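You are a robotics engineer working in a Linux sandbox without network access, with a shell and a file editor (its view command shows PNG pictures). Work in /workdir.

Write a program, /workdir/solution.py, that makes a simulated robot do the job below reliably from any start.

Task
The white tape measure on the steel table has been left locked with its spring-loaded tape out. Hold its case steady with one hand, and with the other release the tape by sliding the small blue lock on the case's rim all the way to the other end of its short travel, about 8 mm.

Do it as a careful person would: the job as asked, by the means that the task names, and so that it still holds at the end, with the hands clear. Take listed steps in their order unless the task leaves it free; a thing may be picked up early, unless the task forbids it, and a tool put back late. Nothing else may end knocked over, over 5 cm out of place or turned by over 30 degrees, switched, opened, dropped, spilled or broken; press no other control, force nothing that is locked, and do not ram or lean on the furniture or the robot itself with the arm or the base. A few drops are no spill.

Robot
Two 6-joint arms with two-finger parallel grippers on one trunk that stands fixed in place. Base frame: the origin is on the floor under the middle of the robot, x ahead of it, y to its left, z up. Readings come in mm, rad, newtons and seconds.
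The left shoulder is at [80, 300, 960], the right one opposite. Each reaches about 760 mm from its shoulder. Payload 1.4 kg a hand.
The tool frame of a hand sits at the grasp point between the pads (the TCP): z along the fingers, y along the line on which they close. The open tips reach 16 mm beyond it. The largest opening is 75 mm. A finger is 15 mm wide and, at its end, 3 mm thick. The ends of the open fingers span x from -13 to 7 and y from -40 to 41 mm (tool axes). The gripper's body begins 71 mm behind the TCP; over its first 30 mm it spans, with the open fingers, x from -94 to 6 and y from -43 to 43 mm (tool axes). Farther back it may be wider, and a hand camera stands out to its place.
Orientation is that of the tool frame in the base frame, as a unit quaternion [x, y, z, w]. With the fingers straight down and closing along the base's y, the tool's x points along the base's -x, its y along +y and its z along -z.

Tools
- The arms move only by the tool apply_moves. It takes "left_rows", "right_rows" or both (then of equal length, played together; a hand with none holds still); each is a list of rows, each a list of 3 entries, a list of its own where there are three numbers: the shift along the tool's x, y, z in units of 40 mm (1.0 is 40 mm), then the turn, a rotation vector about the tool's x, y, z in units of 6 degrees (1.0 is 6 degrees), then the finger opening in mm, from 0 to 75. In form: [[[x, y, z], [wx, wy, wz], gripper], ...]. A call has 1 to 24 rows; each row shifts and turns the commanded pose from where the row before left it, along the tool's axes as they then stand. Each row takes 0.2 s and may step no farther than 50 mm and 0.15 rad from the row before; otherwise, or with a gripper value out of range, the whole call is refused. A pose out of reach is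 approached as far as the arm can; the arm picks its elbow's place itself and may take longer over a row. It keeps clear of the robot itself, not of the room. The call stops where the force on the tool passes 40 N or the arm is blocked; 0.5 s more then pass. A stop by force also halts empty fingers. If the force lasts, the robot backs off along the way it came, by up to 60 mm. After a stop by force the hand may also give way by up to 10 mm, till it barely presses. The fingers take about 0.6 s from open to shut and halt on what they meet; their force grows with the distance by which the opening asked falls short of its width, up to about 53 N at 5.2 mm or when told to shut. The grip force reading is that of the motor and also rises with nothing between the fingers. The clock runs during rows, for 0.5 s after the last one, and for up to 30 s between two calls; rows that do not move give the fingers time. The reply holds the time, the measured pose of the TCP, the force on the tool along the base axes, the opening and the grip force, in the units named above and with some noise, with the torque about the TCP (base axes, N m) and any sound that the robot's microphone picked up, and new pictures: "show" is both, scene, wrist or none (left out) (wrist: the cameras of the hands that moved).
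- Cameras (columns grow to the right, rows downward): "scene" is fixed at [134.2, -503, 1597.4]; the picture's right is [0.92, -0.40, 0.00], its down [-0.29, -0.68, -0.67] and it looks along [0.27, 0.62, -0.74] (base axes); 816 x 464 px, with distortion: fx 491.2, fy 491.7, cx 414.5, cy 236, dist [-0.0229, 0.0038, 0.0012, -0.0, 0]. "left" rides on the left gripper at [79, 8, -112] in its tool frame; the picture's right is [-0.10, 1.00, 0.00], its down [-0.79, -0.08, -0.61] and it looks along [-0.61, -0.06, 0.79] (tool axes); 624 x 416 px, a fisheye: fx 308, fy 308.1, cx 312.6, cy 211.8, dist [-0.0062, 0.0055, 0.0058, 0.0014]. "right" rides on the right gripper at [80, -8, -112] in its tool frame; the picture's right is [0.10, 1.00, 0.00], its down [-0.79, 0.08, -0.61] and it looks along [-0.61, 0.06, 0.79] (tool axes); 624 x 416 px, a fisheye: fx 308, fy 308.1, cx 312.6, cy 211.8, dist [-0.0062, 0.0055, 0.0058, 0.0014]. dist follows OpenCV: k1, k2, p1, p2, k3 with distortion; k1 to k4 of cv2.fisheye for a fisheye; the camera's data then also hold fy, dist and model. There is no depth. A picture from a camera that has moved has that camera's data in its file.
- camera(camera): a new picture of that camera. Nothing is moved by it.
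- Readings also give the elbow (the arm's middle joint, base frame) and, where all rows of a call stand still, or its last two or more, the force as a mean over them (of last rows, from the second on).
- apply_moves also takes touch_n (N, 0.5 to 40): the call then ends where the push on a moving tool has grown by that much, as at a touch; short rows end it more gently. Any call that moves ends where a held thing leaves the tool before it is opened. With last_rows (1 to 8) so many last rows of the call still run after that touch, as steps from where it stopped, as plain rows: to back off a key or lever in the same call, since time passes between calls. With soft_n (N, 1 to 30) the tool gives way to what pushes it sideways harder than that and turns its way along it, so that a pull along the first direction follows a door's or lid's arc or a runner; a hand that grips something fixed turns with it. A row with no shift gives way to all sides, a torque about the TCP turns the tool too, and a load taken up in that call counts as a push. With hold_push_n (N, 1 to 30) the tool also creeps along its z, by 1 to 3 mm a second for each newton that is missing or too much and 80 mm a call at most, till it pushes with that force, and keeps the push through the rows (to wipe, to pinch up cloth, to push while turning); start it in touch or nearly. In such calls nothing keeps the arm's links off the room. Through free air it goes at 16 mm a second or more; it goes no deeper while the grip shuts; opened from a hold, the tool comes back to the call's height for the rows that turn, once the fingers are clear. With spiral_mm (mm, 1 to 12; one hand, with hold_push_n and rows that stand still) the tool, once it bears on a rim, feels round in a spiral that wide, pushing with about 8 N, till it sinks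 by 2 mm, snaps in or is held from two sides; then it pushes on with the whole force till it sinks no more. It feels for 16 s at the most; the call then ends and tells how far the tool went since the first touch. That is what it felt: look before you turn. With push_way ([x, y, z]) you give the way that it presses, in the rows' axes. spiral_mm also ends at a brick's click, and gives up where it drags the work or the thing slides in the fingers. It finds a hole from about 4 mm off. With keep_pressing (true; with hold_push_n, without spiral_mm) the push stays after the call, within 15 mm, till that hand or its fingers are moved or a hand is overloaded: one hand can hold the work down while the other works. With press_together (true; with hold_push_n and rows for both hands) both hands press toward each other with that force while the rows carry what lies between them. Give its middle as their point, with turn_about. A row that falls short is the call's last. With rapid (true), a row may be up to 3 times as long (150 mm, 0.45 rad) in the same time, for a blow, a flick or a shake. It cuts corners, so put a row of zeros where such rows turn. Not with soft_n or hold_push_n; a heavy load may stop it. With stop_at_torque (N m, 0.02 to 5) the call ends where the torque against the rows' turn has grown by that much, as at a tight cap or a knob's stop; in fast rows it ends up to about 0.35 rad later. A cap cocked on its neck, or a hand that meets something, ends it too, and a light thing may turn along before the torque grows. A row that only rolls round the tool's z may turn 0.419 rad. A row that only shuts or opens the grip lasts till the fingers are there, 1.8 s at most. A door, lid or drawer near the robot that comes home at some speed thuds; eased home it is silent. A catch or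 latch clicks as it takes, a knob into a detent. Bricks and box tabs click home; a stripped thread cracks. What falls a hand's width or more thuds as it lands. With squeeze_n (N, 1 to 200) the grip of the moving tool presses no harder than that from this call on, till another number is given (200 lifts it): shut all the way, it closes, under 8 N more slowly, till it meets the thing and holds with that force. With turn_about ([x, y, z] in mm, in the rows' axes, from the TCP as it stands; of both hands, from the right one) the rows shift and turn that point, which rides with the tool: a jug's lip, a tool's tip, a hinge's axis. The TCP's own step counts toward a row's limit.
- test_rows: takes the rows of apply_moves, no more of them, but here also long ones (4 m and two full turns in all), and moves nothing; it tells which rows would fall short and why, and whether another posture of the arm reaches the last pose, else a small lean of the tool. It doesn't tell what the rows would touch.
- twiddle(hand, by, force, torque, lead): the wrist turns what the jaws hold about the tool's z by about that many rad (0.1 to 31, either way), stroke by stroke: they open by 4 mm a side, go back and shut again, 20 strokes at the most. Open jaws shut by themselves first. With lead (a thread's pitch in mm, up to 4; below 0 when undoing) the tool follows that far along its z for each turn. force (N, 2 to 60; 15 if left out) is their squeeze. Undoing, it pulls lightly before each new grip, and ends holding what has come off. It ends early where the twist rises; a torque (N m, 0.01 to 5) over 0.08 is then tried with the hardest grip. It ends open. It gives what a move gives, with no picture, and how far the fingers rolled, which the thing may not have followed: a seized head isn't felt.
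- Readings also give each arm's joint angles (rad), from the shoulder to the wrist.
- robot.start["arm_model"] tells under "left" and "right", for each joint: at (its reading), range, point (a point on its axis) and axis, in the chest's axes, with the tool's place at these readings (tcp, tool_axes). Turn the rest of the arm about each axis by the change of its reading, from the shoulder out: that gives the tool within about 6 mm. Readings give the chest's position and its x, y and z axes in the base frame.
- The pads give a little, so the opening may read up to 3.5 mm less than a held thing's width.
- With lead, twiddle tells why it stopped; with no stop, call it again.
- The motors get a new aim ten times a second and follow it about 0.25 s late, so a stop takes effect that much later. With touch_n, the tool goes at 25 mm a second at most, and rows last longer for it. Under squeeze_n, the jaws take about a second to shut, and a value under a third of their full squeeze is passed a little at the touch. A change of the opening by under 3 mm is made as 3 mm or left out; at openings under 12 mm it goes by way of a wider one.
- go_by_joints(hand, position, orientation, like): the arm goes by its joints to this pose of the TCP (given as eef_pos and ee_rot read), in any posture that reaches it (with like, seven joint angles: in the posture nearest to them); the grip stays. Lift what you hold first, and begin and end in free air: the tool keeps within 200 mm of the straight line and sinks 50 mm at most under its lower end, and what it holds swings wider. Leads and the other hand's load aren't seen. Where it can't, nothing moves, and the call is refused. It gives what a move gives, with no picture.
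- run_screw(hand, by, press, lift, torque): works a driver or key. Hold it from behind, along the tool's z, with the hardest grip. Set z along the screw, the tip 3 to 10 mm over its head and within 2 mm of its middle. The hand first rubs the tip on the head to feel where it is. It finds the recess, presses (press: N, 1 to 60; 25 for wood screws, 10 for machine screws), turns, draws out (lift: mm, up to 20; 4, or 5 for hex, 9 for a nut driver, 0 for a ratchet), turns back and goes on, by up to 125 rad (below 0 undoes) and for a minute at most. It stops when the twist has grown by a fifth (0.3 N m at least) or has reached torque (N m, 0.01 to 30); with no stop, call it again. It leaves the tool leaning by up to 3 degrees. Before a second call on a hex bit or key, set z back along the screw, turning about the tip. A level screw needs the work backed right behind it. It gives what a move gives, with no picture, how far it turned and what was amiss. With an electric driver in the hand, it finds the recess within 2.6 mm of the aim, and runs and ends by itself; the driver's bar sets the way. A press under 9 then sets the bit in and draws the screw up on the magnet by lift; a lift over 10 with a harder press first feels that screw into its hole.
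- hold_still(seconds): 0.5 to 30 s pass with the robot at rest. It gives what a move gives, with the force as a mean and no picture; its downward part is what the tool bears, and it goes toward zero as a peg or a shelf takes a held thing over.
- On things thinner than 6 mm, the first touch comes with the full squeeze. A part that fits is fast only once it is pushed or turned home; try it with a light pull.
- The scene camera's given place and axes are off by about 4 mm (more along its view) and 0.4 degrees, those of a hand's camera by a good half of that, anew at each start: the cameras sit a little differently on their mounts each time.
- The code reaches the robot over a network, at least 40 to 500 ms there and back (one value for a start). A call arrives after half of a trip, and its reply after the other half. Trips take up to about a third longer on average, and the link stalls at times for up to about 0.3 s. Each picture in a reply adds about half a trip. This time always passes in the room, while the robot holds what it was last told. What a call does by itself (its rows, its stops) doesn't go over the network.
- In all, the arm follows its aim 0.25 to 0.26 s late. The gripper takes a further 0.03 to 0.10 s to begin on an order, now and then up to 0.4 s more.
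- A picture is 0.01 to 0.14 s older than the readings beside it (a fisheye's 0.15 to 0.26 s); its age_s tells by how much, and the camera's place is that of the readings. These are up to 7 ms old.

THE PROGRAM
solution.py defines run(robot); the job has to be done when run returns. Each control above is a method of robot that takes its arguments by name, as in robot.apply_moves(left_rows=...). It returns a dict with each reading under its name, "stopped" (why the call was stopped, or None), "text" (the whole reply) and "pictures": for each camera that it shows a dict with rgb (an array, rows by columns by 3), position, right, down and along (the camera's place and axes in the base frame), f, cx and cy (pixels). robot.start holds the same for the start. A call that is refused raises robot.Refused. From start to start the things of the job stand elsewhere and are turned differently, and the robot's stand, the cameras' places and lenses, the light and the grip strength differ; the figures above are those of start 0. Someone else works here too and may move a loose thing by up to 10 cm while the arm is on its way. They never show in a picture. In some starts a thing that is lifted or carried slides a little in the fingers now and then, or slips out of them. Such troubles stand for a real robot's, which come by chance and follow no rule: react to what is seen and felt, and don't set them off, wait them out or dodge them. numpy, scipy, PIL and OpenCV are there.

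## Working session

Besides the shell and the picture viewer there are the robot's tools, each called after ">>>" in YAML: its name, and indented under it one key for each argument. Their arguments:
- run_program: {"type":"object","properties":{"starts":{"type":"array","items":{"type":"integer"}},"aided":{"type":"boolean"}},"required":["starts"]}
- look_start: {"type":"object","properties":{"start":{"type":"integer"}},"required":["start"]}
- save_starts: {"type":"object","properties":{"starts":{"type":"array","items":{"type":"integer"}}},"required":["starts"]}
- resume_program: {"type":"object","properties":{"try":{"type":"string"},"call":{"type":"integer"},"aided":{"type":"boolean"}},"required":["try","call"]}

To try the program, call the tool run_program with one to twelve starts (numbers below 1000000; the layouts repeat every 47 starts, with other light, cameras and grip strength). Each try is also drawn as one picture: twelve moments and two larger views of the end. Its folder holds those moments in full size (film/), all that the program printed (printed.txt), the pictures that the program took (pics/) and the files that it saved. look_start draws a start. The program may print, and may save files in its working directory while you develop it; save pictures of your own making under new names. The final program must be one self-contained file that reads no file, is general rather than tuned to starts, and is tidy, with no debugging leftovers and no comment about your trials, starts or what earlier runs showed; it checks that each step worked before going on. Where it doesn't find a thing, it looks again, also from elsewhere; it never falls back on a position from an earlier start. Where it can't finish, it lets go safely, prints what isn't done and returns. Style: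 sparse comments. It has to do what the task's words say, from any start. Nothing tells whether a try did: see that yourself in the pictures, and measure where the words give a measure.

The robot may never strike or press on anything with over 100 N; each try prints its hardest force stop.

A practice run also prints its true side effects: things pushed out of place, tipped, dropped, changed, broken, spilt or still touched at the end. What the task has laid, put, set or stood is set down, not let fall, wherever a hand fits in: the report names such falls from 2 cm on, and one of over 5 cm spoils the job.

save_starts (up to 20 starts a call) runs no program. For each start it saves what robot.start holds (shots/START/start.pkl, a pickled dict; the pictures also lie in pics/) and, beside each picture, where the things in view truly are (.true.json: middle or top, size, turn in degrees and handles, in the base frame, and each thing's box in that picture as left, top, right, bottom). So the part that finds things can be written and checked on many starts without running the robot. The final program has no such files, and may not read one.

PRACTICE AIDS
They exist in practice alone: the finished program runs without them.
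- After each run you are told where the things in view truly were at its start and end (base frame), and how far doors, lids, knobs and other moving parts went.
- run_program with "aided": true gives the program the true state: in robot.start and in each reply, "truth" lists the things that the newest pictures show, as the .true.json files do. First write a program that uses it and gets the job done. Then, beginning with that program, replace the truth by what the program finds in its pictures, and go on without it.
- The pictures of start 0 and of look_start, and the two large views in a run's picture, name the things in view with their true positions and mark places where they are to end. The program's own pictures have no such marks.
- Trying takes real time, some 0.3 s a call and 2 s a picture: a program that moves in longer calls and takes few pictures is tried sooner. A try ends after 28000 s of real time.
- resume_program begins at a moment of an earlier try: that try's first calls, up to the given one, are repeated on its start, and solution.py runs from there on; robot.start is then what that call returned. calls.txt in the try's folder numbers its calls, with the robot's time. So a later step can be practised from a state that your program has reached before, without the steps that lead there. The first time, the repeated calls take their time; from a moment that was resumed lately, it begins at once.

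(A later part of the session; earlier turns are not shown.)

```bash
cd /workdir && cat src/c_plan.py src/d_arm.py
```

```text
# Where the hands go

HOVER = 70.
LINK_MARGIN = 25.
PRESS = 26.
BRACE = .4  # the holding hand's push against the sliding one, for each newton it presses
ALONG = np.array([1, .25, 0])  # pushing a little inward keeps the finger on the lock and twists the case less
LOCK_END = LOCK_AT + [LOCK_HALF[0], 0, 0]


def finger_part(near, far, flare=.25):
    """Corners of the shut fingers between two distances from their tips."""
    return np.array([(x, s * (3 + .178 * d + flare * max(d - 30, 0)), 16 - d)
                     for d in (near, far) for x in (6.3, -6 - .91 * d) for s in (-1, 1)])


FINGER_PARTS = (finger_part(0, 30), finger_part(30, 60))


def tip_lead(Rs):
    """How much lower the tips are than the fingers behind them."""
    heights = Rs[:, 2] @ FINGER_PARTS[0].T
    return heights[:, 4:].min(1) - heights[:, :4].min(1)


class Touch:
    """Where a convex finger part, turned by each of Rs, meets a convex body along one axis."""

    def __init__(self, part, Rs, extent, normals, axis):
        self.normals, self.axis = normals, axis
        self.apart = (extent(normals) - np.min([Rs @ v @ normals.T for v in part], 0)).astype(np.float32)

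    def __call__(self, p):
        p = np.where(np.arange(3) == self.axis, 0, p)
        at = (self.apart - (p @ self.normals.T).astype(np.float32)) / self.normals[:, self.axis].astype(np.float32)
        return at.min(1), self.normals[at.argmin(1)]


def wrist_turns(hand, case, step):
    """Tool orientations that the wrist can take at the case, in case axes."""
    toward = case.p - shoulder(hand)
    pitch, yaw, roll = np.radians(grid(np.arange(100, 191, step), np.arange(-72, 73, 1.5 * step),
                                       np.arange(-108, 109, 2 * step))).T
    turns = Rot.from_euler('YXZ', np.c_[pitch, yaw, roll]).as_matrix()
    return case.R.T @ rotz(np.arctan2(toward[1], toward[0])) @ turns


def rate_postures(hand, case, p, R, opening):
    """Cost of tool poses in case axes by reach, room over the table and the camera's view."""
    q, spare = inverse(hand, case.p + p @ case.R.T, case.R @ R)
    centres, radii = body_balls(hand, q, opening)
    local = (centres - case.p) @ case.R
    on_tape = np.stack(np.broadcast_arrays(np.clip(local[..., 0], -10, 140), -30, np.clip(local[..., 2], -12, 12)), -1)
    room = np.minimum(centres[..., 2] - case.p[2] + HALF[2], np.linalg.norm(local - on_tape, axis=-1)) - radii
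    room = room[:, 16:].min(1)
    view = np.degrees(np.arcsin(unit(p + R @ CAMERA - HALF[2] * UP)[:, 2]))

    def short(value, least, ample):
        return np.where(value < least, np.inf, (np.maximum(ample - value, 0) / (ample - least)) ** 2)

    return q, short(spare, 1, 40) + short(spare, 1, 10) + short(joint_room(q), .06, .35) + short(room, 10, 40) + short(view, 8, 45)


def weakness(strength):
    return (np.maximum(13 - strength, 0) / 4) ** 2


def slide_force(way):
    """The force for each newton along the lock's travel, where the contact's normal is way."""
    return -(way / way[..., :1] + ALONG - [1, 0, 0])


def hold_strength(hand, case, q, foot, point, opening):
    """The push on the lock that friction under the case and the fingers withstands."""
    press = np.minimum(PRESS, bearable(hand, q, foot, case.R @ (BRACE * unit(ALONG) - UP)))
    grip = .3 * (press + 2.5)
    twist = abs(np.cross(LOCK_END - point, ALONG)[:, 2]) / (30 + .2 * press * opening / grip)
    a, b = 1 + twist ** 2, BRACE * press
    return (b + np.sqrt(np.maximum(b * b - a * (b * b - grip ** 2), 0))) / a


def best_of(count, cost, **fields):
    keep = np.argsort(cost)[:count]
    keep = keep[np.isfinite(cost[keep])]
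    return dict(cost=cost[keep], **{name: np.asarray(value)[keep] for name, value in fields.items()})


def slide_poses(hand, case):
    """Poses of the shut fingers against the lock's end, each with the way it has to push."""
    Rs = wrist_turns(hand, case, 6)
    Rs = Rs[tip_lead(Rs) > 6]
    Rs = Rs[np.isfinite(rate_postures(hand, case, [29, 42, 0] - Rs @ TIP, Rs, 0)[1])]
    if not len(Rs):
        return dict(cost=np.zeros(0), R=Rs)
    lock = Touch(finger_part(0, 100, 0), Rs, lock_extent, directions(np.arange(-88, 89, 4), np.arange(-40, 89, 4)), 0)
    wall = [Touch(part, Rs, case_extent, directions(np.arange(30, 111, 4), np.arange(-8, 89, 4)), 1)
            for part in FINGER_PARTS]
    tip = np.array([Rs @ v for v in FINGER_PARTS[0][:4]])
    found = []
    for lowest in (-9, -6, -2.5, 1):
        p = [26, 38.5, lowest] - tip.min(0)
        inmost = p[:, 1].copy()
        for _ in range(3):
            p[:, 1] = np.max([inmost] + [w(p - [TRAVEL, 0, 0])[0] + .3 for w in wall], 0)
            p[:, 0] = np.maximum(lock(p)[0], -30)
        misses = (0, 0), (0, -2), (0, 2.5), (2, 0), (2, 2), (3.5, 0), (0, 5)
        normals = np.array([lock(p + [0, y, z])[1] for y, z in misses])
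        way = unit(normals[:5].mean(0))
        lean = np.arccos(np.clip((normals * way).sum(-1), -1, 1))
        q, cost = rate_postures(hand, case, p, Rs, 0)
        cost += 5 * lean[:5].max(0) ** 2 + (lean[5:] ** 2).sum(0) + 2 * (1 / way[:, 0] - 1) + 3 * np.maximum(way[:, 1], 0)
        cost += 3 * np.maximum(-way[:, 2], 0) + np.where(normals[:5, :, 0].min(0) > .25, 0, np.inf)
        strength = bearable(hand, q, TIP, slide_force(way) @ case.R.T)
        found.append((cost + weakness(strength), p, q, way, strength, lean.max(0)))
    cost, p, q, way, strength, lean = (np.array(x) for x in zip(*found))
    pick = cost.argmin(0), np.arange(len(Rs))
    return best_of(250, cost[pick], p=p[pick], R=Rs, q=q[pick], way=way[pick], strength=strength[pick], lean=lean[pick], opening=np.zeros(len(Rs)), point=p[pick] + Rs @ TIP)


def hold_poses(hand, case):
    """Poses with both finger tips, or else the shut fingers, on the case's top."""
    heading, tilt = np.radians(grid(np.arange(0, 360, 10), np.arange(-30, 43, 6))).T
    level = Rot.from_euler('ZY', np.c_[heading, np.pi - tilt]).as_matrix()
    found = []
    for Rs, opening, spots in ((level, 40., ((0, 0), (0, 6), (-8, 0), (-8, 6), (8, -4), (-4, -8))),
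                               (wrist_turns(hand, case, 9), 0., grid((-22, -10, 4), (-16, -2, 8, 18)))):
        corners = FINGER_PARTS[0][:4] * [1, opening == 0, 1]
        foot = corners[(Rs[:, 2] @ corners.T).argmin(1)]
        for x, y in spots:
            point = np.tile([x, y, HALF[2]], (len(Rs), 1))
            p = point - (Rs * foot[:, None]).sum(-1)
            q, cost = rate_postures(hand, case, p, Rs, opening)
            strength = hold_strength(hand, case, q, foot, point, opening)
            cost += weakness(strength) + (np.hypot(x, y) / 45) ** 2 + (opening == 0) / 2
            cost += np.where(tip_lead(Rs) > 2, (1 + Rs[:, 2, 2]) ** 2, np.inf)
            found.append(best_of(90 if opening else 40, cost, p=p, R=Rs, q=q, foot=foot, strength=strength, point=point,
                                 opening=np.full(len(Rs), opening)))
    return {name: np.concatenate([f[name] for f in found]) for name in found[0]}


def balls_on_case(hand, q, opening, case):
    centres, radii = body_balls(hand, q, opening)
    return ((centres - case.p) @ case.R).astype(np.float32), radii + LINK_MARGIN * (radii > 40)


def best_pair(holder, holds, slider, slides, cases):
    """The cheapest holding and sliding poses that leave each other room, with their cost."""
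    best = np.inf, None, None
    if not len(holds['cost']):
        return best
    centres, radii = balls_on_case(holder, holds['q'], 0, cases[holder])
    for opening in set(holds['opening']) - {0}:
        these = holds['opening'] == opening
        centres[these] = balls_on_case(holder, holds['q'][these], opening, cases[holder])[0]
    for i in np.argsort(slides['cost']):
        if slides['cost'][i] + holds['cost'].min() > best[0]:
            break
        q = slides['q'][i]
        loaded = q + give(slider, q, TIP, cases[slider].R @ slide_force(slides['way'][i]) * 8)
        way_in = np.vstack([raised(slider, q, h) for h in (0, 30, HOVER)] + [loaded])
        moving = balls_on_case(slider, way_in, 0, cases[slider])[0]
        room = np.min([gap((c, radii), (centres, radii)) for c in (*moving[:3], moving[0] - [TRAVEL, 0, 0])]
                      + [gap((moving[3, radii > 35], radii[radii > 35]), (centres, radii)) + 10], 0)
        cost = slides['cost'][i] + holds['cost'] + np.where(room < 4, np.inf, 2 * (np.maximum(35 - room, 0) / 30) ** 2)
        j = cost.argmin()
        if cost[j] < best[0]:
            best = (cost[j], SimpleNamespace(hand=holder, room=room[j], **{k: v[j] for k, v in holds.items()}),
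                    SimpleNamespace(hand=slider, **{k: v[i] for k, v in slides.items()}))
    return best


def unlike(poses, hand, liked, shunned=()):
    """Add a cost for turning away from a liked pose and for being near one that failed."""
    if liked and liked.hand == hand:
        poses['cost'] += np.minimum(angle_between(poses['R'], liked.R) - .5, 0)
    for pose in shunned:
        poses['cost'] += (pose.hand == hand) * 3 * np.exp(-(angle_between(poses['R'], pose.R) / .3) ** 2)
    return poses


def plan(cases, shunned, hold=None, slide=None, held_at=None):
    """Holding and sliding poses; cases holds the case's pose as each arm has it.

    Poses like hold and slide are preferred; held_at is the holding arm's posture once it presses.
    """
    pairs = []
    for holder, slider in (('left', 'right'), ('right', 'left')):
        if held_at is None:
            holds = unlike(hold_poses(holder, cases[holder]), holder, hold)
        elif holder == hold.hand:
            holds = dict(cost=np.zeros(1), q=held_at[None], opening=np.array([hold.opening]))
        else:
            continue
        slides = unlike(slide_poses(slider, cases[slider]), slider, slide, shunned)
        pairs.append(best_pair(holder, holds, slider, slides, cases))
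    cost, hold, slide = min(pairs, key=lambda pair: pair[0])
    if not np.isfinite(cost):
        raise Setback("the hands can't both reach the tape measure")
    return hold, slide


def lookout(hand, case):
    """The cost and the posture of this hand's best view of the lock."""
    Rs = wrist_turns(hand, case, 9)
    sight = Rs @ unit([-.35, 0, .94])
    found = []
    for distance in (230, 290):
        p = LOCK_AT - distance * sight - Rs @ CAMERA
        q, cost = rate_postures(hand, case, p, Rs, 75)
        lowest = (p + Rs @ TIP)[:, 2] - 40 * abs(Rs[:, 2, 1])
        cost += 8 * (1 + sight @ [0, .55, .83]) + distance / 300 + np.where(lowest > HALF[2] + 25, 0, np.inf)
        found.append((cost.min(), q[cost.argmin()]))
    return min(found, key=lambda f: f[0])


# Moving

def near(case, other, mm, degrees):
    return np.linalg.norm(case.p - other.p) < mm and angle_between(case.R, other.R) < np.radians(degrees)


class Arm:
    def __init__(self, robot, hand, both):
        self.robot, self.hand, self.both = robot, hand, both
        self.read(robot.start)
        self.aim, self.opening = (self.p, self.R), 75.
        self.sag, self.friction = np.zeros(6), FRICTION_LAG
        self.home = raised(hand, self.q, 90)[0]
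        stated = View(robot.start['pictures'][hand])
        p, R = robot.start[hand + '_eef_pos'], Rot.from_quat(robot.start[hand + '_ee_rot']).as_matrix()
        self.camera_place, self.camera_axes = R.T @ (stated.eye - p), R.T @ stated.axes
        self.mounts = []
        self.case = None
        self.down = False
        self.mounted(robot.start['pictures'][hand])

    def read(self, reply):
        self.q = np.delete(reply[self.hand + '_joint angles'], 2)
        (self.p,), (self.R,) = forward(self.hand, self.q)
        self.width = reply[self.hand + '_gripper_width']

    def aimed(self):
        return inverse(self.hand, *self.aim)[0][0]

    def rows_to(self, aim, goal, step, ease):
        start = inverse(self.hand, *aim)[0][0]
        ps, Rs = forward(self.hand, np.linspace(start, goal, 21))
        length, turn = np.linalg.norm(np.diff(ps, axis=0), axis=1).max(), angle_between(Rs[1:], Rs[:-1]).max()
        t = np.linspace(1, 0, int(20 * ease * max(length / step, turn / .12)) + ease + 1)[1:, None]
        for p, R in zip(*forward(self.hand, goal + (start - goal) * t ** ease)):
            turn = Rot.from_matrix(aim[1].T @ R).as_rotvec(degrees=True)
            yield [(aim[1].T @ (p - aim[0]) / 40).tolist(), (turn / 6).tolist(), self.opening], (p, R)
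            aim = p, R

    def play(self, postures, step=25., still=1, rows_a_call=24, ease=2):
        """Lead the commanded pose through these postures, straight in joint space."""
        path = [(None, self.aim)]
        postures = np.clip(np.atleast_2d(postures), JOINT_LOW + [.02, .02, .27, .02, .02, .02], JOINT_HIGH - .02)
        for i, goal in enumerate(postures, 1):
            path += self.rows_to(path[-1][1], goal, step, ease if i == len(postures) else 1)
        for i in range(1, len(path), rows_a_call - still):
            rows, aims = zip(*path[i:i + rows_a_call - still])
            rest = [[[0, 0, 0], [0, 0, 0], self.opening]] * still * (aims[-1] is path[-1][1])
            order = {self.hand + '_rows': [*rows, *rest]}
            if 'fall short' in self.robot.test_rows(**order)['text']:
                raise Setback(f"the {self.hand} arm can't go where it should")
            reply = self.robot.apply_moves(**order)
            for arm in self.both:
                arm.read(reply)
            self.aim = aims[-1]
            if reply['stopped'] or 'out of reach' in reply['text']:
                self.aim = self.p, self.R
                raise Setback(f"the {self.hand} arm was held up: {reply['stopped'] or 'out of reach'}")

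    def move(self, q, via=(), step=25.):
        """Go to a posture in free air, aiming past it by what each joint's friction holds back."""
        start = via[-1] if len(via) else self.q
        way = np.sign(q - start) * (abs(q - start) > .0015)
        self.play([*via, q + self.sag + way * self.friction], step)
        way = np.where((abs(self.q - start) > .003) & (len(via) == 0), np.sign(self.q - start), way)
        surprise = abs(way) * np.clip(self.aimed() - self.q - self.sag - way * self.friction, -.012, .012)
        self.sag = self.sag + .55 * surprise
        self.friction = np.clip(self.friction + .25 * way * surprise, .3 * FRICTION_LAG, 1.7 * FRICTION_LAG)

    def push(self, q, point, force, sliding=False):
        """Bear on a point (tool axes) with a force (case axes) through the joints' give, at q or sliding there."""
        way = sliding * np.clip((q - self.q) / .002, -1, 1)
        self.play(q + self.sag + way * self.friction + give(self.hand, q, point, self.case.R @ force), 12., 1, 4, 1)

    def posture(self, p, R, height=0):
        return raised(self.hand, inverse(self.hand, self.case.p + self.case.R @ p, self.case.R @ R)[0], height)[0]

    def on_case(self, point):
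        return self.case.R.T @ (self.p + self.R @ point - self.case.p)

    def mounted(self, picture):
        view = View(picture)
        view.eye, view.axes = self.p + self.R @ self.camera_place, self.R @ self.camera_axes
        if self.width > 73:
            self.mounts.append(mount_error(view, self.p, self.R, self.width))
        surest = max(share for _, share in self.mounts)
        view.eye = view.eye + self.R @ np.median([error for error, share in self.mounts if share > .85 * surest], 0)
        return view

    def view(self):
        return self.mounted(self.robot.camera(camera=self.hand)['pictures'][self.hand])

    def look(self, doubt=12):
        """Find the case within about doubt mm of where it was last seen; gives the lock's way left, if it shows."""
        for _ in range(2):
            self.seen = view = self.view()
            turns = np.radians(4 * np.arange(-(doubt // 10), doubt // 10 + 1))
            guesses = [self.case] + search_case(view, self.case.p, self.case.R, doubt, turns, 2)
            self.fit = fit = max((fit_case(view, g.p, g.R, doubt / 16, doubt / 7) for g in guesses), key=lambda f: f.edges + f.label)
            clear = fit.edges >= 45 and fit.label >= 12 and near(fit, self.case, 1.6 * doubt, doubt / 1.5)
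            if clear or fit.edges >= 28 and near(fit, self.case, 6, 3):
                self.case = fit
                return lock_left(view, fit)
        raise Setback("the tape measure isn't where it was")

    def reach(self, p, R, height, within=np.inf):
        """Go to a pose in case axes, or this high over it, and mend the miss by looking."""
        for _ in range(4):
            self.move(self.posture(p, R, height), step=15.)
            self.look()
            (goal,), (axes,) = forward(self.hand, self.posture(p, R, height))
            miss = np.linalg.norm(goal - self.p + (axes - self.R) @ TIP)
            if miss < within:
                return
        if miss > within + 3:
            raise Setback(f"the {self.hand} hand doesn't settle where it should")
```

```bash
cd /workdir && cat src/e_job.py dev.py mk.sh
```

```text
# The job

ATTEMPTS = 6
FORCE_STEP, MOST_FORCE = .8, 16.
DONE_WITHIN = 1.25  # mm of the lock's travel


class Job:
    def __init__(self, robot):
        self.robot = robot
        self.arms = {}
        self.arms.update({hand: Arm(robot, hand, self.arms.values()) for hand in SIDE})
        self.order = list(self.arms.values())
        self.misses = 0
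        self.shunned = []
        self.left = TRAVEL

    def cases(self):
        return {hand: arm.case for hand, arm in self.arms.items()}

    def travel(self, arm, goal):
        """Move between two postures in free air, over the tape measure and round the other arm."""
        other = next(a for a in self.arms.values() if a is not arm)
        obstacle = body_balls(other.hand, other.q, other.opening)
        t = np.linspace(0, 1, 41)[:, None]
        paths = []
        for aside, lift in grid((0, .15, .35), (0, .12, .25, .45)):
            path = arm.q + (goal - arm.q) * t - np.sin(np.pi * t) * [aside, lift, 0, 0, 0, 0]
            centres, radii = body_balls(arm.hand, path, arm.opening)
            room, low = gap((centres[:, None], radii), obstacle)[:, 0], (centres[..., 2] - radii).min(1)
            clear = min(room.min() - min(20, room[0], room[-1]), low.min() - min(TABLE_Z + 70, low[0], low[-1]))
            paths.append((min(clear + 2, 0) - aside - lift, path))
        path = max(paths, key=lambda x: x[0])[1]
        arm.move(goal, path[5:-1:5], 35.)

    def hover(self, pose):
        arm = self.arms[pose.hand]
        self.travel(arm, arm.posture(pose.p, pose.R, HOVER))
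        return arm

    def go_home(self):
        for arm in self.order:
            self.travel(arm, arm.home)
            arm.opening = 75.
            arm.play(arm.aimed(), still=3)
            arm.view()

    def views_of_table(self):
        if self.misses < 2:
            for _ in range(2):
                yield View(self.robot.camera(camera='scene')['pictures']['scene'])
        for x, y in ((400, 120), (430, -30), (350, 330)):
            for arm in self.order:
                self.travel(arm, inverse(arm.hand, [x, -SIDE[arm.hand] * y, 1060], np.diag([-1., 1, -1]))[0][0])
                view = arm.view()
                self.travel(arm, arm.home)
                yield view

    def survey(self):
        middle, turns = np.array([560, 60, TABLE_Z + HALF[2]]), np.radians(np.arange(0, 360, 6))
        for view in self.views_of_table():
            guess = search_case(view, middle, np.eye(3), 350, turns)[0]
            if guess.score > .45:
                fit = fit_case(view, guess.p, guess.R, .3, .5, (3, 2, 2, 1.5))
                for arm in self.order:
                    arm.case = SimpleNamespace(p=fit.p, R=rotz(yaw_of(fit.R)))
                return
        raise Setback("the tape measure wasn't found")

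    def choose(self):
        """Plan for both hands and let each take a close look from over its place."""
        hold, slide = plan(self.cases(), self.shunned)
        self.misses += 1
        slider = self.hover(slide)
        slider.look(40)
        self.misses = 0
        self.travel(slider, slider.home)
        self.order.sort(key=lambda arm: arm is slider)
        self.hover(hold).look(40)
        hold, slide = plan(self.cases(), self.shunned, hold, slide)
        self.order = [self.arms[slide.hand], self.arms[hold.hand]]
        if slide.hand != slider.hand:
            self.travel(self.order[0], self.order[0].home)
        return hold, slide

    def press(self, hold, most=PRESS, brace=0.):
        arm = self.arms[hold.hand]
        q = arm.posture(hold.p, hold.R)
        way = -UP
        for _ in range(3):
            force = way * min(most, bearable(arm.hand, q, hold.foot, arm.case.R @ way)[0])
            way = min(BRACE, brace / -force[2]) * unit(ALONG) - UP
        arm.push(q, hold.foot, force)
        return force

    def hold(self, hold):
        """Set the fingers on the case's top and press it to the table."""
        arm = self.hover(hold)
        arm.look(25)
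        arm.opening, arm.down = float(hold.opening), True
        for height, within in ((30, np.inf), (14, 8), (5, 5)):
            arm.reach(hold.p, hold.R, height, within)
        arm.push(arm.posture(hold.p, hold.R, -2), hold.foot, -UP, True)
        for most in (4, 10, 18, PRESS):
            force = self.press(hold, most)
            arm.look()
            miss = arm.on_case(hold.foot) - hold.point
            self.note(press=force, miss=miss, lag=np.linalg.norm(arm.aim[0] - arm.p))
            if abs(miss[2] + 1) > 3.5 or np.linalg.norm(miss) > 12:
                raise Setback("the hand isn't on top of the case")
            if -force[2] < most:
                break

    def bring(self, hold, slide):
        """Lower the shut fingers beside the case, just before the lock's end."""
        slider, holder = self.order
        slider.opening = 0.
        self.hover(slide).look(20)
        held, slide = plan(self.cases(), self.shunned, hold, slide, holder.q)
        self.note(slide=slide, room=held.room)
        self.hover(slide).look(20)
        slider.down = True
        aside = 6 * slide.way + [0, 3, 0]
        for offset, height, within in ((aside, 32, 6), (aside, 12, 4), (aside, 0, 3), (3 * slide.way, 0, 2)):
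            slider.reach(slide.p + offset, slide.R, height, within)
        return slide

    def push_lock(self, slide, gone, force):
        """Lead the fingers along the lock's travel with this force; False if the arm can't give that much."""
        arm = self.order[0]
        q, point = arm.posture(slide.p - [gone, 0, 0], slide.R), slide.R.T @ (LOCK_END + 5 * UP - slide.p)
        for steep in np.arange(1, .45, -.05):
            way = slide_force(slide.way) * [1, 1, steep]
            if bearable(arm.hand, q, point, arm.case.R @ way) >= force:
                arm.push(q, point, force * way, force > 0 or gone < 2)
                return True
        return False

    def slide(self, hold, slide):
        """Push the lock, harder whenever it stands still and braced by the holding hand, till it is at its stop."""
        arm = self.order[0]
        before, tip = arm.case, slide.p + slide.R @ TIP
        force, gone, first_stand, stands = 0, -1., None, 0
        try:
            while stands < 3 and force < MOST_FORCE and self.push_lock(slide, np.clip(gone, -1, TRAVEL) + 2.5, force):
                brace = None
                if force > 2:
                    with suppress(Setback):
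                        brace = self.press(hold, brace=.7 * (force - 1))
                left = arm.look()
                off = tip - arm.on_case(TIP)
                last, gone = gone, off @ slide.way / slide.way[0]
                self.note(force=force, gone=gone, left=str(left), off=-off, brace=str(brace), shift=arm.case.p - before.p, lag=np.linalg.norm(arm.aim[0] - arm.p))
                if not near(arm.case, before, 12, 6):
                    raise Setback('the case slipped')
                if gone > TRAVEL + 8 or np.linalg.norm(off[1:]) > 10:
                    raise Setback('the fingers slipped off the lock')
                if gone > last + 1:
                    stands = 0
                    continue
                first_stand = gone if first_stand is None else first_stand
                stands += gone > first_stand + self.left - 2.5
                force += FORCE_STEP
        finally:
            with suppress(Setback):
                arm.push(arm.q, TIP, force / 2 * slide_force(slide.way))
                self.press(hold)
            arm.push(arm.q, TIP, 0 * UP)
        p = arm.on_case(0 * TIP) + 5 * slide.way + [0, 4, 0]
        for height in (3, 30):
            arm.reach(p, slide.R, height)

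    def let_go(self):
        for arm in self.order:
            if arm.down:
                with suppress(Setback, self.robot.Refused):
                    arm.push(arm.q, TIP, 0 * UP)
                with suppress(Setback, self.robot.Refused):
                    arm.move(raised(arm.hand, arm.q, HOVER)[0])
                    arm.down = False

    def check(self):
        """How far the lock still has to go, as seen with both hands clear of the case."""
        self.go_home()
        for (cost, q), arm in sorted(((lookout(arm.hand, arm.case), arm) for arm in self.order), key=lambda x: x[0][0]):
            if np.isfinite(cost):
                self.travel(arm, q)
                left = arm.look(40)
                self.travel(arm, arm.home)
                if left is not None:
                    return left
        raise Setback("the lock can't be seen")

    def attempt(self):
        self.go_home()
        self.survey()
        hold, slide = self.choose()
        self.note(hold=hold, slide=slide)
        try:
            self.hold(hold)
            slide = self.bring(hold, slide)
            self.shunned.append(slide)
            try:
                self.slide(hold, slide)
            except Setback as why:
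                print(f'Setback: {why}.')
        finally:
            self.let_go()
        self.left = self.check()
        if self.left > DONE_WITHIN:
            raise Setback(f'the lock is {self.left:.0f} mm short of its stop')


def run(robot):
    job = Job(robot)
    for _ in range(ATTEMPTS):
        try:
            job.attempt()
            print('The lock is at the other end and the tape is released.')
            return
        except (Setback, robot.Refused) as why:
            print(f'Setback: {why}.')
    print("Not done: the lock isn't known to be at the other end.")


import pickle, json
np.set_printoptions(precision=2, suppress=True, linewidth=220)
LOG = []
STATE = dict(truth=None, t=0, force={})
class Spy:
    def __init__(s, robot): s.robot = robot; s.start = robot.start; s.Refused = robot.Refused
    def __getattr__(s, name):
        def call(**kw):
            r = getattr(s.robot, name)(**kw)
            if r.get('truth'): STATE['truth'] = r['truth']
            if 't' in r: STATE['t'] = r['t']
            for h in SIDE:
                if h + '_contact_force' in r: STATE['force'][h] = np.array(r[h + '_contact_force'])
            if r.get('stopped'): print('  stopped:', r['stopped'])
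            if name == 'test_rows':
                if 'every row' not in r['text']: print('  test>', r['text'][:300])
            elif name != 'camera':
                for l in r['text'].split('\n'):
                    if not l.startswith(('t:', 'left_', 'right_', 'chest', 'left joints', 'right joints', 'stops so far')): print('  >', l[:200])
            return r
        return call
def _truth():
    return ' '.join(f"{x['centre'][:2]} {x['yaw']}" if 'yaw' in x else f"lock {x['now']}" for x in STATE['truth'] or [] if x['name'].endswith('measure') or 'lock' in x['name'])
_look = Arm.look
def look(s, *a, **k):
    prior = s.case; ok = False; left = None
    try:
        left = _look(s, *a, **k); ok = True
        return left
    finally:
        f = s.fit
        import sys
        tag = sys._getframe(1).f_code.co_name
        if tag == 'reach': tag = sys._getframe(2).f_code.co_name
        print(len(LOG), '%.0fs' % STATE['t'], s.hand[0], tag, 'ok' if ok else 'FAIL', f.edges, f.label, 'case', f.p.round(1), '%.1f' % np.degrees(yaw_of(f.R)), 'tilt', np.degrees(f.R[:2, 2]).round(1), 'tip', s.on_case(TIP).round(1), 'F', (s.case.R.T @ STATE['force'].get(s.hand, UP)).round(0), 'L', left, '|', _truth())
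        v = s.seen
        LOG.append(dict(tag=tag, hand=s.hand, ok=ok, lens=v.lens, eye=v.eye, axes=v.axes, fit=(f.p, f.R), prior=(prior.p, prior.R), p=s.p, R=s.R, width=s.width, truth=STATE['truth']))
Arm.look = look
MOVES = []
_move = Arm.move
def move(s, q, *a, **k):
    q0, c0 = s.q, s.aimed()
    _move(s, q, *a, **k)
    MOVES.append((s.hand, q0, c0, q, s.aimed(), s.q, len(a[0]) if a else 0))
Arm.move = move
def note(s, **kw):
    for k, v in kw.items():
        if isinstance(v, SimpleNamespace): print('   ', k, v.hand, {a: np.round(b, 2).tolist() for a, b in vars(v).items() if a not in ('hand', 'R')}, 'z', v.R[:, 2], 'x', v.R[:, 0])
    print('      ', *[f'{k}={np.round(v, 1) if not isinstance(v, str) else v}' for k, v in kw.items() if not isinstance(v, SimpleNamespace)])
Job.note = note
_init = Job.__init__
def init(s, robot):
    _init(s, robot); STATE['job'] = s
Job.__init__ = init
_run = run
def run(robot):
    try: _run(Spy(robot))
    finally:
        for a in STATE['job'].arms.values(): print('mount', a.hand, [(e.round(1).tolist(), round(float(s), 2)) for e, s in a.mounts])
        pickle.dump(LOG, open('log.pkl', 'wb')); pickle.dump(MOVES, open('moves.pkl', 'wb'))
ATTEMPTS = 2
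#!/bin/bash
cd /workdir; if [ "$1" = final ]; then cat src/[a-e]_*.py > solution.py; else cat src/[a-e]_*.py dev.py > solution.py; fi; python3 -c "import solution"
```

```bash
cd /workdir && ls runs | tail -8; cat runs/016_start28/printed.txt | cut -c1-260
```

```text
015_start2
015_start25
015_start28
015_start5
016_start2
016_start28
016_start5
016_start7
0 22s l choose ok 107 59 case [510.3  46.3 890. ] -52.2 tilt [2.5 1.8] tip [36.6 46.9 70.2] F [-6. -4. -2.] L 8.5 | [513.0, 52.0] -54.0 lock 8.0
1 32s r choose ok 142 51 case [511.7  61.9 896.6] -52.5 tilt [-2.8 -2.1] tip [-4.8 18.3 81.3] F [-2. -7. -1.] L None | [513.0, 52.0] -54.0 lock 8.0
    hold right {'room': 10.2, 'cost': 2.0, 'p': [-11.16, 9.8, 35.25], 'q': [0.52, 0.91, 0.9, 0.77, 1.17, 1.12], 'foot': [-6.0, -3.0, 16.0], 'strength': 7.96, 'point': [-10.0, 18.0, 20.0], 'opening': 0.0} z [-0.32  0.49 -0.81] x [-0.9  -0.44  0.09]
    slide left {'cost': 1.98, 'p': [25.26, 47.81, 16.03], 'q': [0.23, 1.0, 0.87, 0.87, 0.97, 0.96], 'way': [0.65, 0.08, 0.75], 'strength': 9.46, 'lean': 0.07, 'opening': 0.0, 'point': [35.07, 44.69, 3.78]} z [ 0.61 -0.19 -0.77] x [-0.12 -0.98  0.15]
      
2 39s r hold ok 145 58 case [512.8  62.3 897.2] -52.4 tilt [-2.8 -2.2] tip [-15.   23.5  91.8] F [-1. -3. -0.] L None | [513.0, 52.0] -54.0 lock 8.0
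3 42s r hold ok 163 60 case [511.3  61.9 895.5] -52.5 tilt [-2.8 -2.3] tip [-17.4  21.2  55.8] F [-0. -0.  0.] L None | [513.0, 52.0] -54.0 lock 8.0
4 45s r hold ok 132 57 case [511.4  59.4 894.9] -52.6 tilt [-2.4 -2.2] tip [-17.1  20.1  36.1] F [ 0. -0.  3.] L None | [513.0, 52.0] -54.0 lock 8.0
5 47s r hold ok 124 52 case [511.3  58.8 894.6] -52.6 tilt [-2.4 -2.3] tip [-17.3  17.1  26. ] F [-0. -3.  1.] L None | [513.0, 52.0] -54.0 lock 8.0
6 51s r hold ok 120 46 case [510.7  58.6 893. ] -52.5 tilt [-2.3 -2.2] tip [-16.7  17.2  21.3] F [-2. -3.  3.] L None | [513.0, 52.0] -54.0 lock 8.0
       press=[ 0.  0. -4.] miss=[-0.4 -0.5 -1. ] lag=26.6
7 55s r hold ok 122 47 case [510.4  58.9 891.6] -52.4 tilt [-2.2 -1.9] tip [-16.7  17.2  21.1] F [ 0.  8. 11.] L None | [513.0, 52.0] -54.0 lock 8.0
       press=[  0.   0. -10.] miss=[-0.4 -0.5 -1.1] lag=71.2
8 57s r hold ok 121 47 case [508.7  58.2 889.2] -52.5 tilt [-1.8 -1.5] tip [-16.7  17.2  21.1] F [ 0. -1. 14.] L None | [513.0, 52.0] -54.0 lock 8.0
       press=[  0.    0.  -14.5] miss=[-0.4 -0.5 -1.2] lag=102.4
9 63s l bring ok 59 24 case [509.9  47.8 891.5] -52.7 tilt [3.8 1.8] tip [40.2 43.4 73.8] F [-10. -10.  -4.] L 9.0 | [513.0, 52.0] -54.0 lock 8.0
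    slide left {'cost': 2.09, 'p': [25.13, 47.99, 16.72], 'q': [0.23, 1.17, 0.51, 1.16, 1.0, 0.96], 'way': [0.71, 0.1, 0.69], 'strength': 11.25, 'lean': 0.14, 'opening': 0.0, 'point': [33.94, 44.73, 3.76]} z [ 0.55 -0.2  -0.81] x [-0.1  -0.98  0.18]
       room=10.3
10 67s l bring ok 65 23 case [509.8  47.7 890.5] -52.7 tilt [3.8 0.2] tip [34.3 44.7 75.8] F [-3. -2. -0.] L 9.5 | [513.0, 52.0] -54.0 lock 8.0
11 71s l bring ok 65 23 case [511.2  48.9 889.2] -52.4 tilt [ 4.2 -0.6] tip [30.1 39.1 22. ] F [-2. -1.  1.] L None | [513.0, 52.0] -54.0 lock 8.0
12 73s l bring ok 60 22 case [511.9  49.7 888.9] -52.3 tilt [ 4.2 -0.7] tip [30.1 39.  22. ] F [0. 2. 4.] L None | [513.0, 52.0] -54.0 lock 8.0
13 75s l bring ok 62 22 case [511.6  50.2 888.3] -52.4 tilt [ 4.2 -1. ] tip [30.1 39.1 22.2] F [-2. -2.  3.] L None | [513.0, 52.0] -54.0 lock 8.0
14 78s l bring ok 64 23 case [511.5  50.3 887.6] -52.4 tilt [ 4.2 -1.3] tip [30.  39.1 22.1] F [1. 1. 4.] L None | [513.0, 52.0] -54.0 lock 8.0
Setback: the left hand doesn't settle where it should.
15 116s l choose ok 103 59 case [511.5  46.4 890. ] -52.2 tilt [1.9 1.7] tip [33.2 46.4 56.3] F [-1. -1.  1.] L 8.25 | [513.0, 52.0] -54.0 lock 8.0
16 127s r choose ok 139 50 case [511.9  61.6 896.3] -52.5 tilt [-2.8 -2.1] tip [-3.3 17.8 77.4] F [-1. -7. -1.] L None | [513.0, 52.0] -54.0 lock 8.0
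    hold right {'room': 10.65, 'cost': 2.0, 'p': [-11.17, 9.81, 35.25], 'q': [0.52, 0.91, 0.9, 0.77, 1.17, 1.12], 'foot': [-6.0, -3.0, 16.0], 'strength': 7.96, 'point': [-10.0, 18.0, 20.0], 'opening': 0.0} z [-0.32  0.49 -0.81] x [-0.9  -0.43  0.09]
    slide left {'cost': 1.83, 'p': [25.15, 47.9, 16.1], 'q': [0.23, 1.01, 0.85, 0.87, 0.97, 0.96], 'way': [0.66, 0.07, 0.74], 'strength': 9.64, 'lean': 0.07, 'opening': 0.0, 'point': [34.9, 44.69, 3.83]} z [ 0.61 -0.2  -0.77] x [-0.12 -0.98  0.16]
      
17 134s r hold ok 144 59 case [512.6  61.8 896.6] -52.4 tilt [-2.6 -2.3] tip [-16.1  20.8  91.3] F [ 0. -2. -1.] L None | [513.0, 52.0] -54.0 lock 8.0
18 137s r hold ok 159 59 case [511.1  61.9 895.9] -52.4 tilt [-2.7 -2.3] tip [-16.7  22.   56.5] F [ 0. -4. -0.] L None | [513.0, 52.0] -54.0 lock 8.0
19 140s r hold ok 134 60 case [510.7  59.8 895.1] -52.4 tilt [-2.4 -2.3] tip [-16.7  18.5  29.3] F [ -2. -10.  -0.] L None | [513.0, 52.0] -54.0 lock 8.0
20 142s r hold ok 130 59 case [511.5  58.5 895. ] -52.7 tilt [-2.5 -2.2] tip [-16.9  18.5  27.5] F [-2. -8.  0.] L None | [513.0, 52.0] -54.0 lock 8.0
21 146s r hold ok 116 45 case [509.9  60.6 894.1] -52.4 tilt [-2.4 -2.1] tip [-16.5  16.6  21.4] F [-1. -6.  2.] L None | [513.0, 53.0] -54.0 lock 8.0
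       press=[ 0.  0. -4.] miss=[-0.2 -1.1 -0.9] lag=25.9
22 150s r hold ok 119 46 case [509.2  60.9 892. ] -52.4 tilt [-2.2 -1.8] tip [-16.4  16.6  21.1] F [ 0.  3. 10.] L None | [513.0, 53.0] -54.0 lock 8.0
       press=[  0.   0. -10.] miss=[-0.1 -1.  -1.2] lag=68.8
23 152s r hold ok 120 47 case [508.2  59.3 889.6] -52.3 tilt [-1.8 -1.5] tip [-16.5  16.7  21. ] F [-1. -6. 12.] L None | [513.0, 53.0] -54.0 lock 8.0
       press=[  0.    0.  -14.5] miss=[-0.1 -1.  -1.3] lag=100.4
24 158s l bring ok 56 18 case [510.2  48.1 891.4] -52.8 tilt [3.4 2.4] tip [37.7 43.4 67.4] F [-6. -4. -2.] L 8.5 | [513.0, 53.0] -54.0 lock 8.0
    slide left {'cost': 1.71, 'p': [25.4, 47.48, 15.96], 'q': [0.22, 1.0, 0.87, 0.87, 0.97, 0.96], 'way': [0.66, 0.09, 0.74], 'strength': 9.63, 'lean': 0.08, 'opening': 0.0, 'point': [35.25, 44.72, 3.66]} z [ 0.62 -0.17 -0.77] x [-0.11 -0.99  0.13]
       room=8.9
25 162s l bring ok 62 23 case [510.7  48.5 892.8] -52.6 tilt [3.7 2.7] tip [38.5 42.3 65. ] F [4. 4. 0.] L 8.75 | [513.0, 53.0] -54.0 lock 8.0
26 165s l bring ok 50 21 case [512.4  51.4 891.8] -52.4 tilt [4.2 2.4] tip [41.3 43.3 41.2] F [-5. -5. -1.] L 8.75 | [513.0, 53.0] -54.0 lock 8.0
27 168s l bring ok 55 23 case [513.1  51.5 892.2] -52.3 tilt [4.3 2.2] tip [39.7 45.1 20.9] F [-2. -1. -1.] L 8.75 | [513.0, 53.0] -54.0 lock 8.0
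28 170s l bring ok 54 21 case [514.1  52.2 891.9] -52.2 tilt [4.1 2.3] tip [38.3 46.5  6.8] F [-5. -4. -2.] L 8.75 | [513.0, 53.0] -54.0 lock 8.0
29 173s l bring ok 54 23 case [513.6  51.1 892.2] -52.3 tilt [3.8 2.5] tip [36.6 45.   4.4] F [5. 5. 0.] L None | [513.0, 53.0] -54.0 lock 8.0
30 175s l slide ok 63 24 case [514.8  52.7 891.8] -52.0 tilt [3.1 1.5] tip [35.1 43.1  4.2] F [7. 5. 0.] L None | [513.0, 53.0] -54.0 lock 8.0
       force=0 gone=-0.3 left=None off=[-0.1 -1.7  0.6] brace=None shift=[ 1.2  1.6 -0.3] lag=7.9
31 177s l slide ok 63 26 case [514.5  52.9 890.5] -52.1 tilt [2.9 1.1] tip [33.9 43.1  4.8] F [-4. -5. -2.] L None | [513.0, 53.0] -54.0 lock 7.7
       force=0.8 gone=0.3 left=None off=[-1.3 -1.6  1.1] brace=None shift=[ 0.9  1.8 -1.6] lag=5.2
32 179s l slide ok 63 26 case [514.7  52.9 891. ] -52.0 tilt [2.9 1.1] tip [32.7 43.2  4.6] F [7. 5. 2.] L None | [513.0, 53.0] -54.0 lock 6.5
       force=1.6 gone=1.7 left=None off=[-2.6 -1.6  1. ] brace=None shift=[ 1.1  1.7 -1.1] lag=14.7
33 181s l slide ok 65 26 case [514.6  52.8 890.5] -51.9 tilt [2.8 1. ] tip [32.6 43.1  4.7] F [8. 5. 1.] L None | [513.0, 53.0] -54.0 lock 6.4
       force=1.6 gone=1.8 left=None off=[-2.7 -1.6  1. ] brace=None shift=[ 1.   1.7 -1.7] lag=15.3
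34 184s l slide ok 69 28 case [514.7  53.6 889.8] -51.9 tilt [2.9 1. ] tip [31.3 43.1  4.6] F [5. 3. 2.] L None | [513.0, 53.0] -54.0 lock 5.2
       force=2.4 gone=3.1 left=None off=[-3.9 -1.6  1. ] brace=[  0.95   0.24 -14.48] shift=[ 1.1  2.4 -2.4] lag=21.5
35 188s l slide ok 81 25 case [514.6  53.7 889.6] -51.9 tilt [2.8 1. ] tip [29.5 43.1  4.4] F [6. 3. 2.] L None | [513.0, 53.0] -54.0 lock 3.5
       force=2.4 gone=5.1 left=None off=[-5.7 -1.6  0.7] brace=[  0.95   0.24 -14.48] shift=[ 0.9  2.6 -2.5] lag=26.3
36 191s l slide ok 81 26 case [514.7  53.1 889.5] -52.0 tilt [2.7 0.9] tip [27.9 43.1  4.5] F [7. 3. 3.] L None | [513.0, 53.0] -54.0 lock 1.9
       force=2.4 gone=6.6 left=None off=[-7.3 -1.6  0.9] brace=[  0.95   0.24 -14.48] shift=[ 1.1  2.  -2.6] lag=24.2
37 195s l slide ok 82 27 case [515.1  53.8 890.6] -52.0 tilt [2.7 1.1] tip [27.8 43.1  4.5] F [7. 4. 2.] L None | [513.0, 53.0] -54.0 lock 1.8
       force=2.4 gone=6.8 left=None off=[-7.5 -1.6  0.8] brace=[  0.95   0.24 -14.48] shift=[ 1.4  2.7 -1.6] lag=23.3
38 199s l slide ok 80 26 case [513.6  54.  889.4] -52.0 tilt [3.  0.9] tip [27.7 43.1  4.4] F [ 2. -1.  2.] L None | [513.0, 53.0] -54.0 lock 1.6
       force=3.2 gone=7.0 left=None off=[-7.6 -1.6  0.8] brace=[  1.49   0.37 -14.42] shift=[-0.   2.9 -2.7] lag=34.0
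39 202s l slide ok 82 26 case [513.4  54.3 888.7] -51.9 tilt [3.  0.7] tip [27.5 43.2  4.4] F [6. 2. 4.] L None | [513.0, 53.0] -54.0 lock 1.5
       force=4.0 gone=7.1 left=None off=[-7.7 -1.5  0.7] brace=[  2.04   0.51 -14.35] shift=[-0.2  3.2 -3.4] lag=45.6
40 210s l slide ok 61 26 case [514.7  52.5 890.4] -52.0 tilt [3.1 0.9] tip [29.8 46.7 16.8] F [-5. -6. -1.] L 3.0 | [513.0, 53.0] -54.0 lock 1.4
41 213s l slide ok 60 24 case [512.5  49.9 891.1] -52.2 tilt [3.5 0.7] tip [31.6 49.8 39.4] F [ 1.  1. -2.] L 2.5 | [513.0, 53.0] -54.0 lock 1.4
42 251s l check ok 118 59 case [513.5  53.7 884.3] -51.4 tilt [0.8 1.4] tip [-4.4 22.6 86.1] F [1. 0. 2.] L 1.75 | [513.0, 53.0] -54.0 lock 1.4
Setback: the lock is 2 mm short of its stop.
Not done: the lock isn't known to be at the other end.
mount left [([-0.3, -1.3, 0.1], 0.76), ([-0.2, -1.4, 0.2], 0.94), ([-0.2, -1.3, 0.3], 0.85), ([-0.2, -1.4, 0.2], 0.99), ([-0.2, -1.4, 0.1], 0.93), ([0.1, -1.3, -0.4], 0.99), ([0.0, -1.3, -0.2], 0.83)]
mount right [([-0.1, 3.8, -1.4], 0.93), ([-0.1, 3.8, -1.7], 0.9), ([-0.1, 3.8, -1.5], 1.0), ([-0.1, 3.8, -1.4], 0.99), ([-0.0, 3.9, -1.7], 0.94), ([-0.1, 3.8, -1.4], 1.0), ([-0.0, 3.8, -1.5], 1.0), ([-0.0, 3.9, -1.6], 0.92)]
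```

```bash
cd /workdir && cat runs/016_start2/printed.txt | cut -c1-260
```

```text
0 18s r choose ok 100 46 case [557.6  20.2 881.4] -61.8 tilt [3.4 0.5] tip [23.6 50.4 75.1] F [-0. -5. -0.] L None | [556.0, 23.0] -63.0 lock 8.0
1 28s l choose ok 105 59 case [555.2  21.2 883. ] -63.5 tilt [ 1.  -0.3] tip [-17.6  10.4  94. ] F [-4. -5. -1.] L 8.25 | [556.0, 23.0] -63.0 lock 8.0
    hold right {'room': 9.66, 'cost': 3.27, 'p': [-0.07, 12.02, 33.05], 'q': [0.39, 0.89, 1.09, 0.45, 1.14, 1.12], 'foot': [6.3, -3.0, 16.0], 'strength': 6.95, 'point': [-10.0, 18.0, 20.0], 'opening': 0.0} z [-0.35  0.67 -0.65] x [-0.87 -0.5  -0.05]
    slide left {'cost': 4.07, 'p': [25.92, 45.23, 15.53], 'q': [0.31, 1.14, 0.59, 0.8, 1.14, 0.87], 'way': [0.61, -0.04, 0.79], 'strength': 7.26, 'lean': 0.17, 'opening': 0.0, 'point': [36.6, 46.54, 3.68]} z [ 0.67  0.08 -0.74] x [-0.   -0.99 -0.11]
      
2 40s r hold ok 144 59 case [556.2  20.5 878.3] -62.1 tilt [3.  0.5] tip [-6.  23.5 96.5] F [ 0. -3. -0.] L None | [556.0, 23.0] -63.0 lock 8.0
3 43s r hold ok 146 59 case [557.2  20.4 877.2] -62.0 tilt [3.3 0.5] tip [-7.9 22.9 54.9] F [ 0. -6.  1.] L None | [556.0, 23.0] -63.0 lock 8.0
4 45s r hold ok 147 59 case [559.6  18.5 878.1] -62.2 tilt [3.4 0.5] tip [-8.4 20.1 33.7] F [-1. -5. -1.] L None | [556.0, 23.0] -63.0 lock 8.0
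5 47s r hold ok 117 60 case [560.2  18.5 878.9] -62.3 tilt [3.3 0.4] tip [-7.8 22.3 25.6] F [-0. -4. -0.] L None | [556.0, 23.0] -63.0 lock 8.0
6 50s r hold ok 105 44 case [560.8  17.5 878.6] -62.5 tilt [3.2 0.6] tip [-5.2 22.7 21.4] F [-1. -1.  3.] L None | [556.0, 23.0] -63.0 lock 8.0
       press=[ 0.  0. -4.] miss=[ 0.4 -0.1 -1.1] lag=33.2
7 53s r hold ok 104 46 case [558.7  17.7 875.8] -62.4 tilt [3.4 1.3] tip [-5.3 22.9 21.2] F [-0. -2.  8.] L None | [556.0, 23.0] -63.0 lock 8.0
       press=[  0.   0. -10.] miss=[ 0.3  0.1 -1.3] lag=83.9
  stopped: stopped in row 3 (right hand): the arm was blocked (hand on something outside); the commanded pose is now the measured one
  > stopped in row 3 (right hand): the arm was blocked (hand on something outside); the commanded pose is now the measured one
Setback: the right arm was held up: stopped in row 3 (right hand): the arm was blocked (hand on something outside); the commanded pose is now the measured one.
8 78s r choose ok 124 58 case [559.5  21.1 882.5] -62.0 tilt [3.1 0.3] tip [19.9 52.5 63.5] F [-0. -4. -0.] L None | [556.0, 23.0] -63.0 lock 8.0
9 88s l choose ok 101 57 case [555.6  20.2 883.7] -63.6 tilt [ 0.7 -0.1] tip [-15.2  12.1  95.4] F [-3. -4. -1.] L 8.25 | [556.0, 23.0] -63.0 lock 8.0
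    hold right {'room': 9.61, 'cost': 3.26, 'p': [-0.05, 12.13, 33.08], 'q': [0.39, 0.9, 1.07, 0.46, 1.14, 1.12], 'foot': [6.3, -3.0, 16.0], 'strength': 6.94, 'point': [-10.0, 18.0, 20.0], 'opening': 0.0} z [-0.35  0.67 -0.66] x [-0.87 -0.5  -0.05]
    slide left {'cost': 4.16, 'p': [25.92, 45.27, 15.55], 'q': [0.31, 1.15, 0.57, 0.82, 1.14, 0.87], 'way': [0.62, 0.0, 0.79], 'strength': 7.23, 'lean': 0.0, 'opening': 0.0, 'point': [36.55, 46.55, 3.66]} z [ 0.66  0.08 -0.74] x [-0.   -0.99 -0.11]
      
10 100s r hold ok 166 59 case [556.5  20.4 878.1] -62.3 tilt [3.1 0.5] tip [-4.3 17.8 89.2] F [-1. -7. -2.] L None | [556.0, 23.0] -63.0 lock 8.0
11 103s r hold ok 152 58 case [558.2  20.4 878.4] -62.2 tilt [3.4 0.5] tip [-6.4 18.1 45.6] F [-1. -3. -0.] L None | [556.0, 23.0] -63.0 lock 8.0
12 105s r hold ok 151 58 case [559.9  19.4 879.6] -62.3 tilt [3.3 0.4] tip [-5.9 20.  32.8] F [-1. -7. -1.] L None | [556.0, 23.0] -63.0 lock 8.0
13 106s r hold ok 125 57 case [560.6  18.7 879.8] -62.4 tilt [3.1 0.3] tip [-6.1 21.2 26.4] F [-0. -3.  1.] L None | [556.0, 23.0] -63.0 lock 8.0
14 109s r hold ok 106 46 case [560.5  17.9 878.5] -62.6 tilt [3.2 0.8] tip [-5.  22.7 21.4] F [-1.  0.  4.] L None | [556.0, 23.0] -63.0 lock 8.0
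       press=[ 0.  0. -4.] miss=[ 0.7 -0.1 -1.2] lag=28.8
15 112s r hold ok 102 44 case [559.4  16.5 876. ] -62.6 tilt [3.4 1.3] tip [-4.9 22.7 21.2] F [-1. -6.  8.] L None | [556.0, 23.0] -63.0 lock 8.0
       press=[  0.   0. -10.] miss=[ 0.7 -0.1 -1.3] lag=80.6
  stopped: stopped in row 3 (right hand): the arm was blocked (hand on something outside); the commanded pose is now the measured one
  > stopped in row 3 (right hand): the arm was blocked (hand on something outside); the commanded pose is now the measured one
Setback: the right arm was held up: stopped in row 3 (right hand): the arm was blocked (hand on something outside); the commanded pose is now the measured one.
Not done: the lock isn't known to be at the other end.
mount left [([-0.7, 3.5, 0.9], 0.75), ([-0.7, 3.6, 0.9], 0.93), ([-0.5, 3.5, 0.4], 0.79), ([-0.7, 3.6, 0.9], 0.94), ([-0.6, 3.5, 0.6], 0.71)]
mount right [([2.5, -1.3, 0.2], 0.93), ([2.3, -1.4, 0.4], 0.72), ([2.5, -1.4, 0.1], 0.97), ([2.4, -1.3, 0.2], 0.97), ([2.5, -1.3, 0.2], 0.92), ([2.4, -1.3, 0.2], 1.0), ([2.4, -1.3, 0.3], 0.97)]
```

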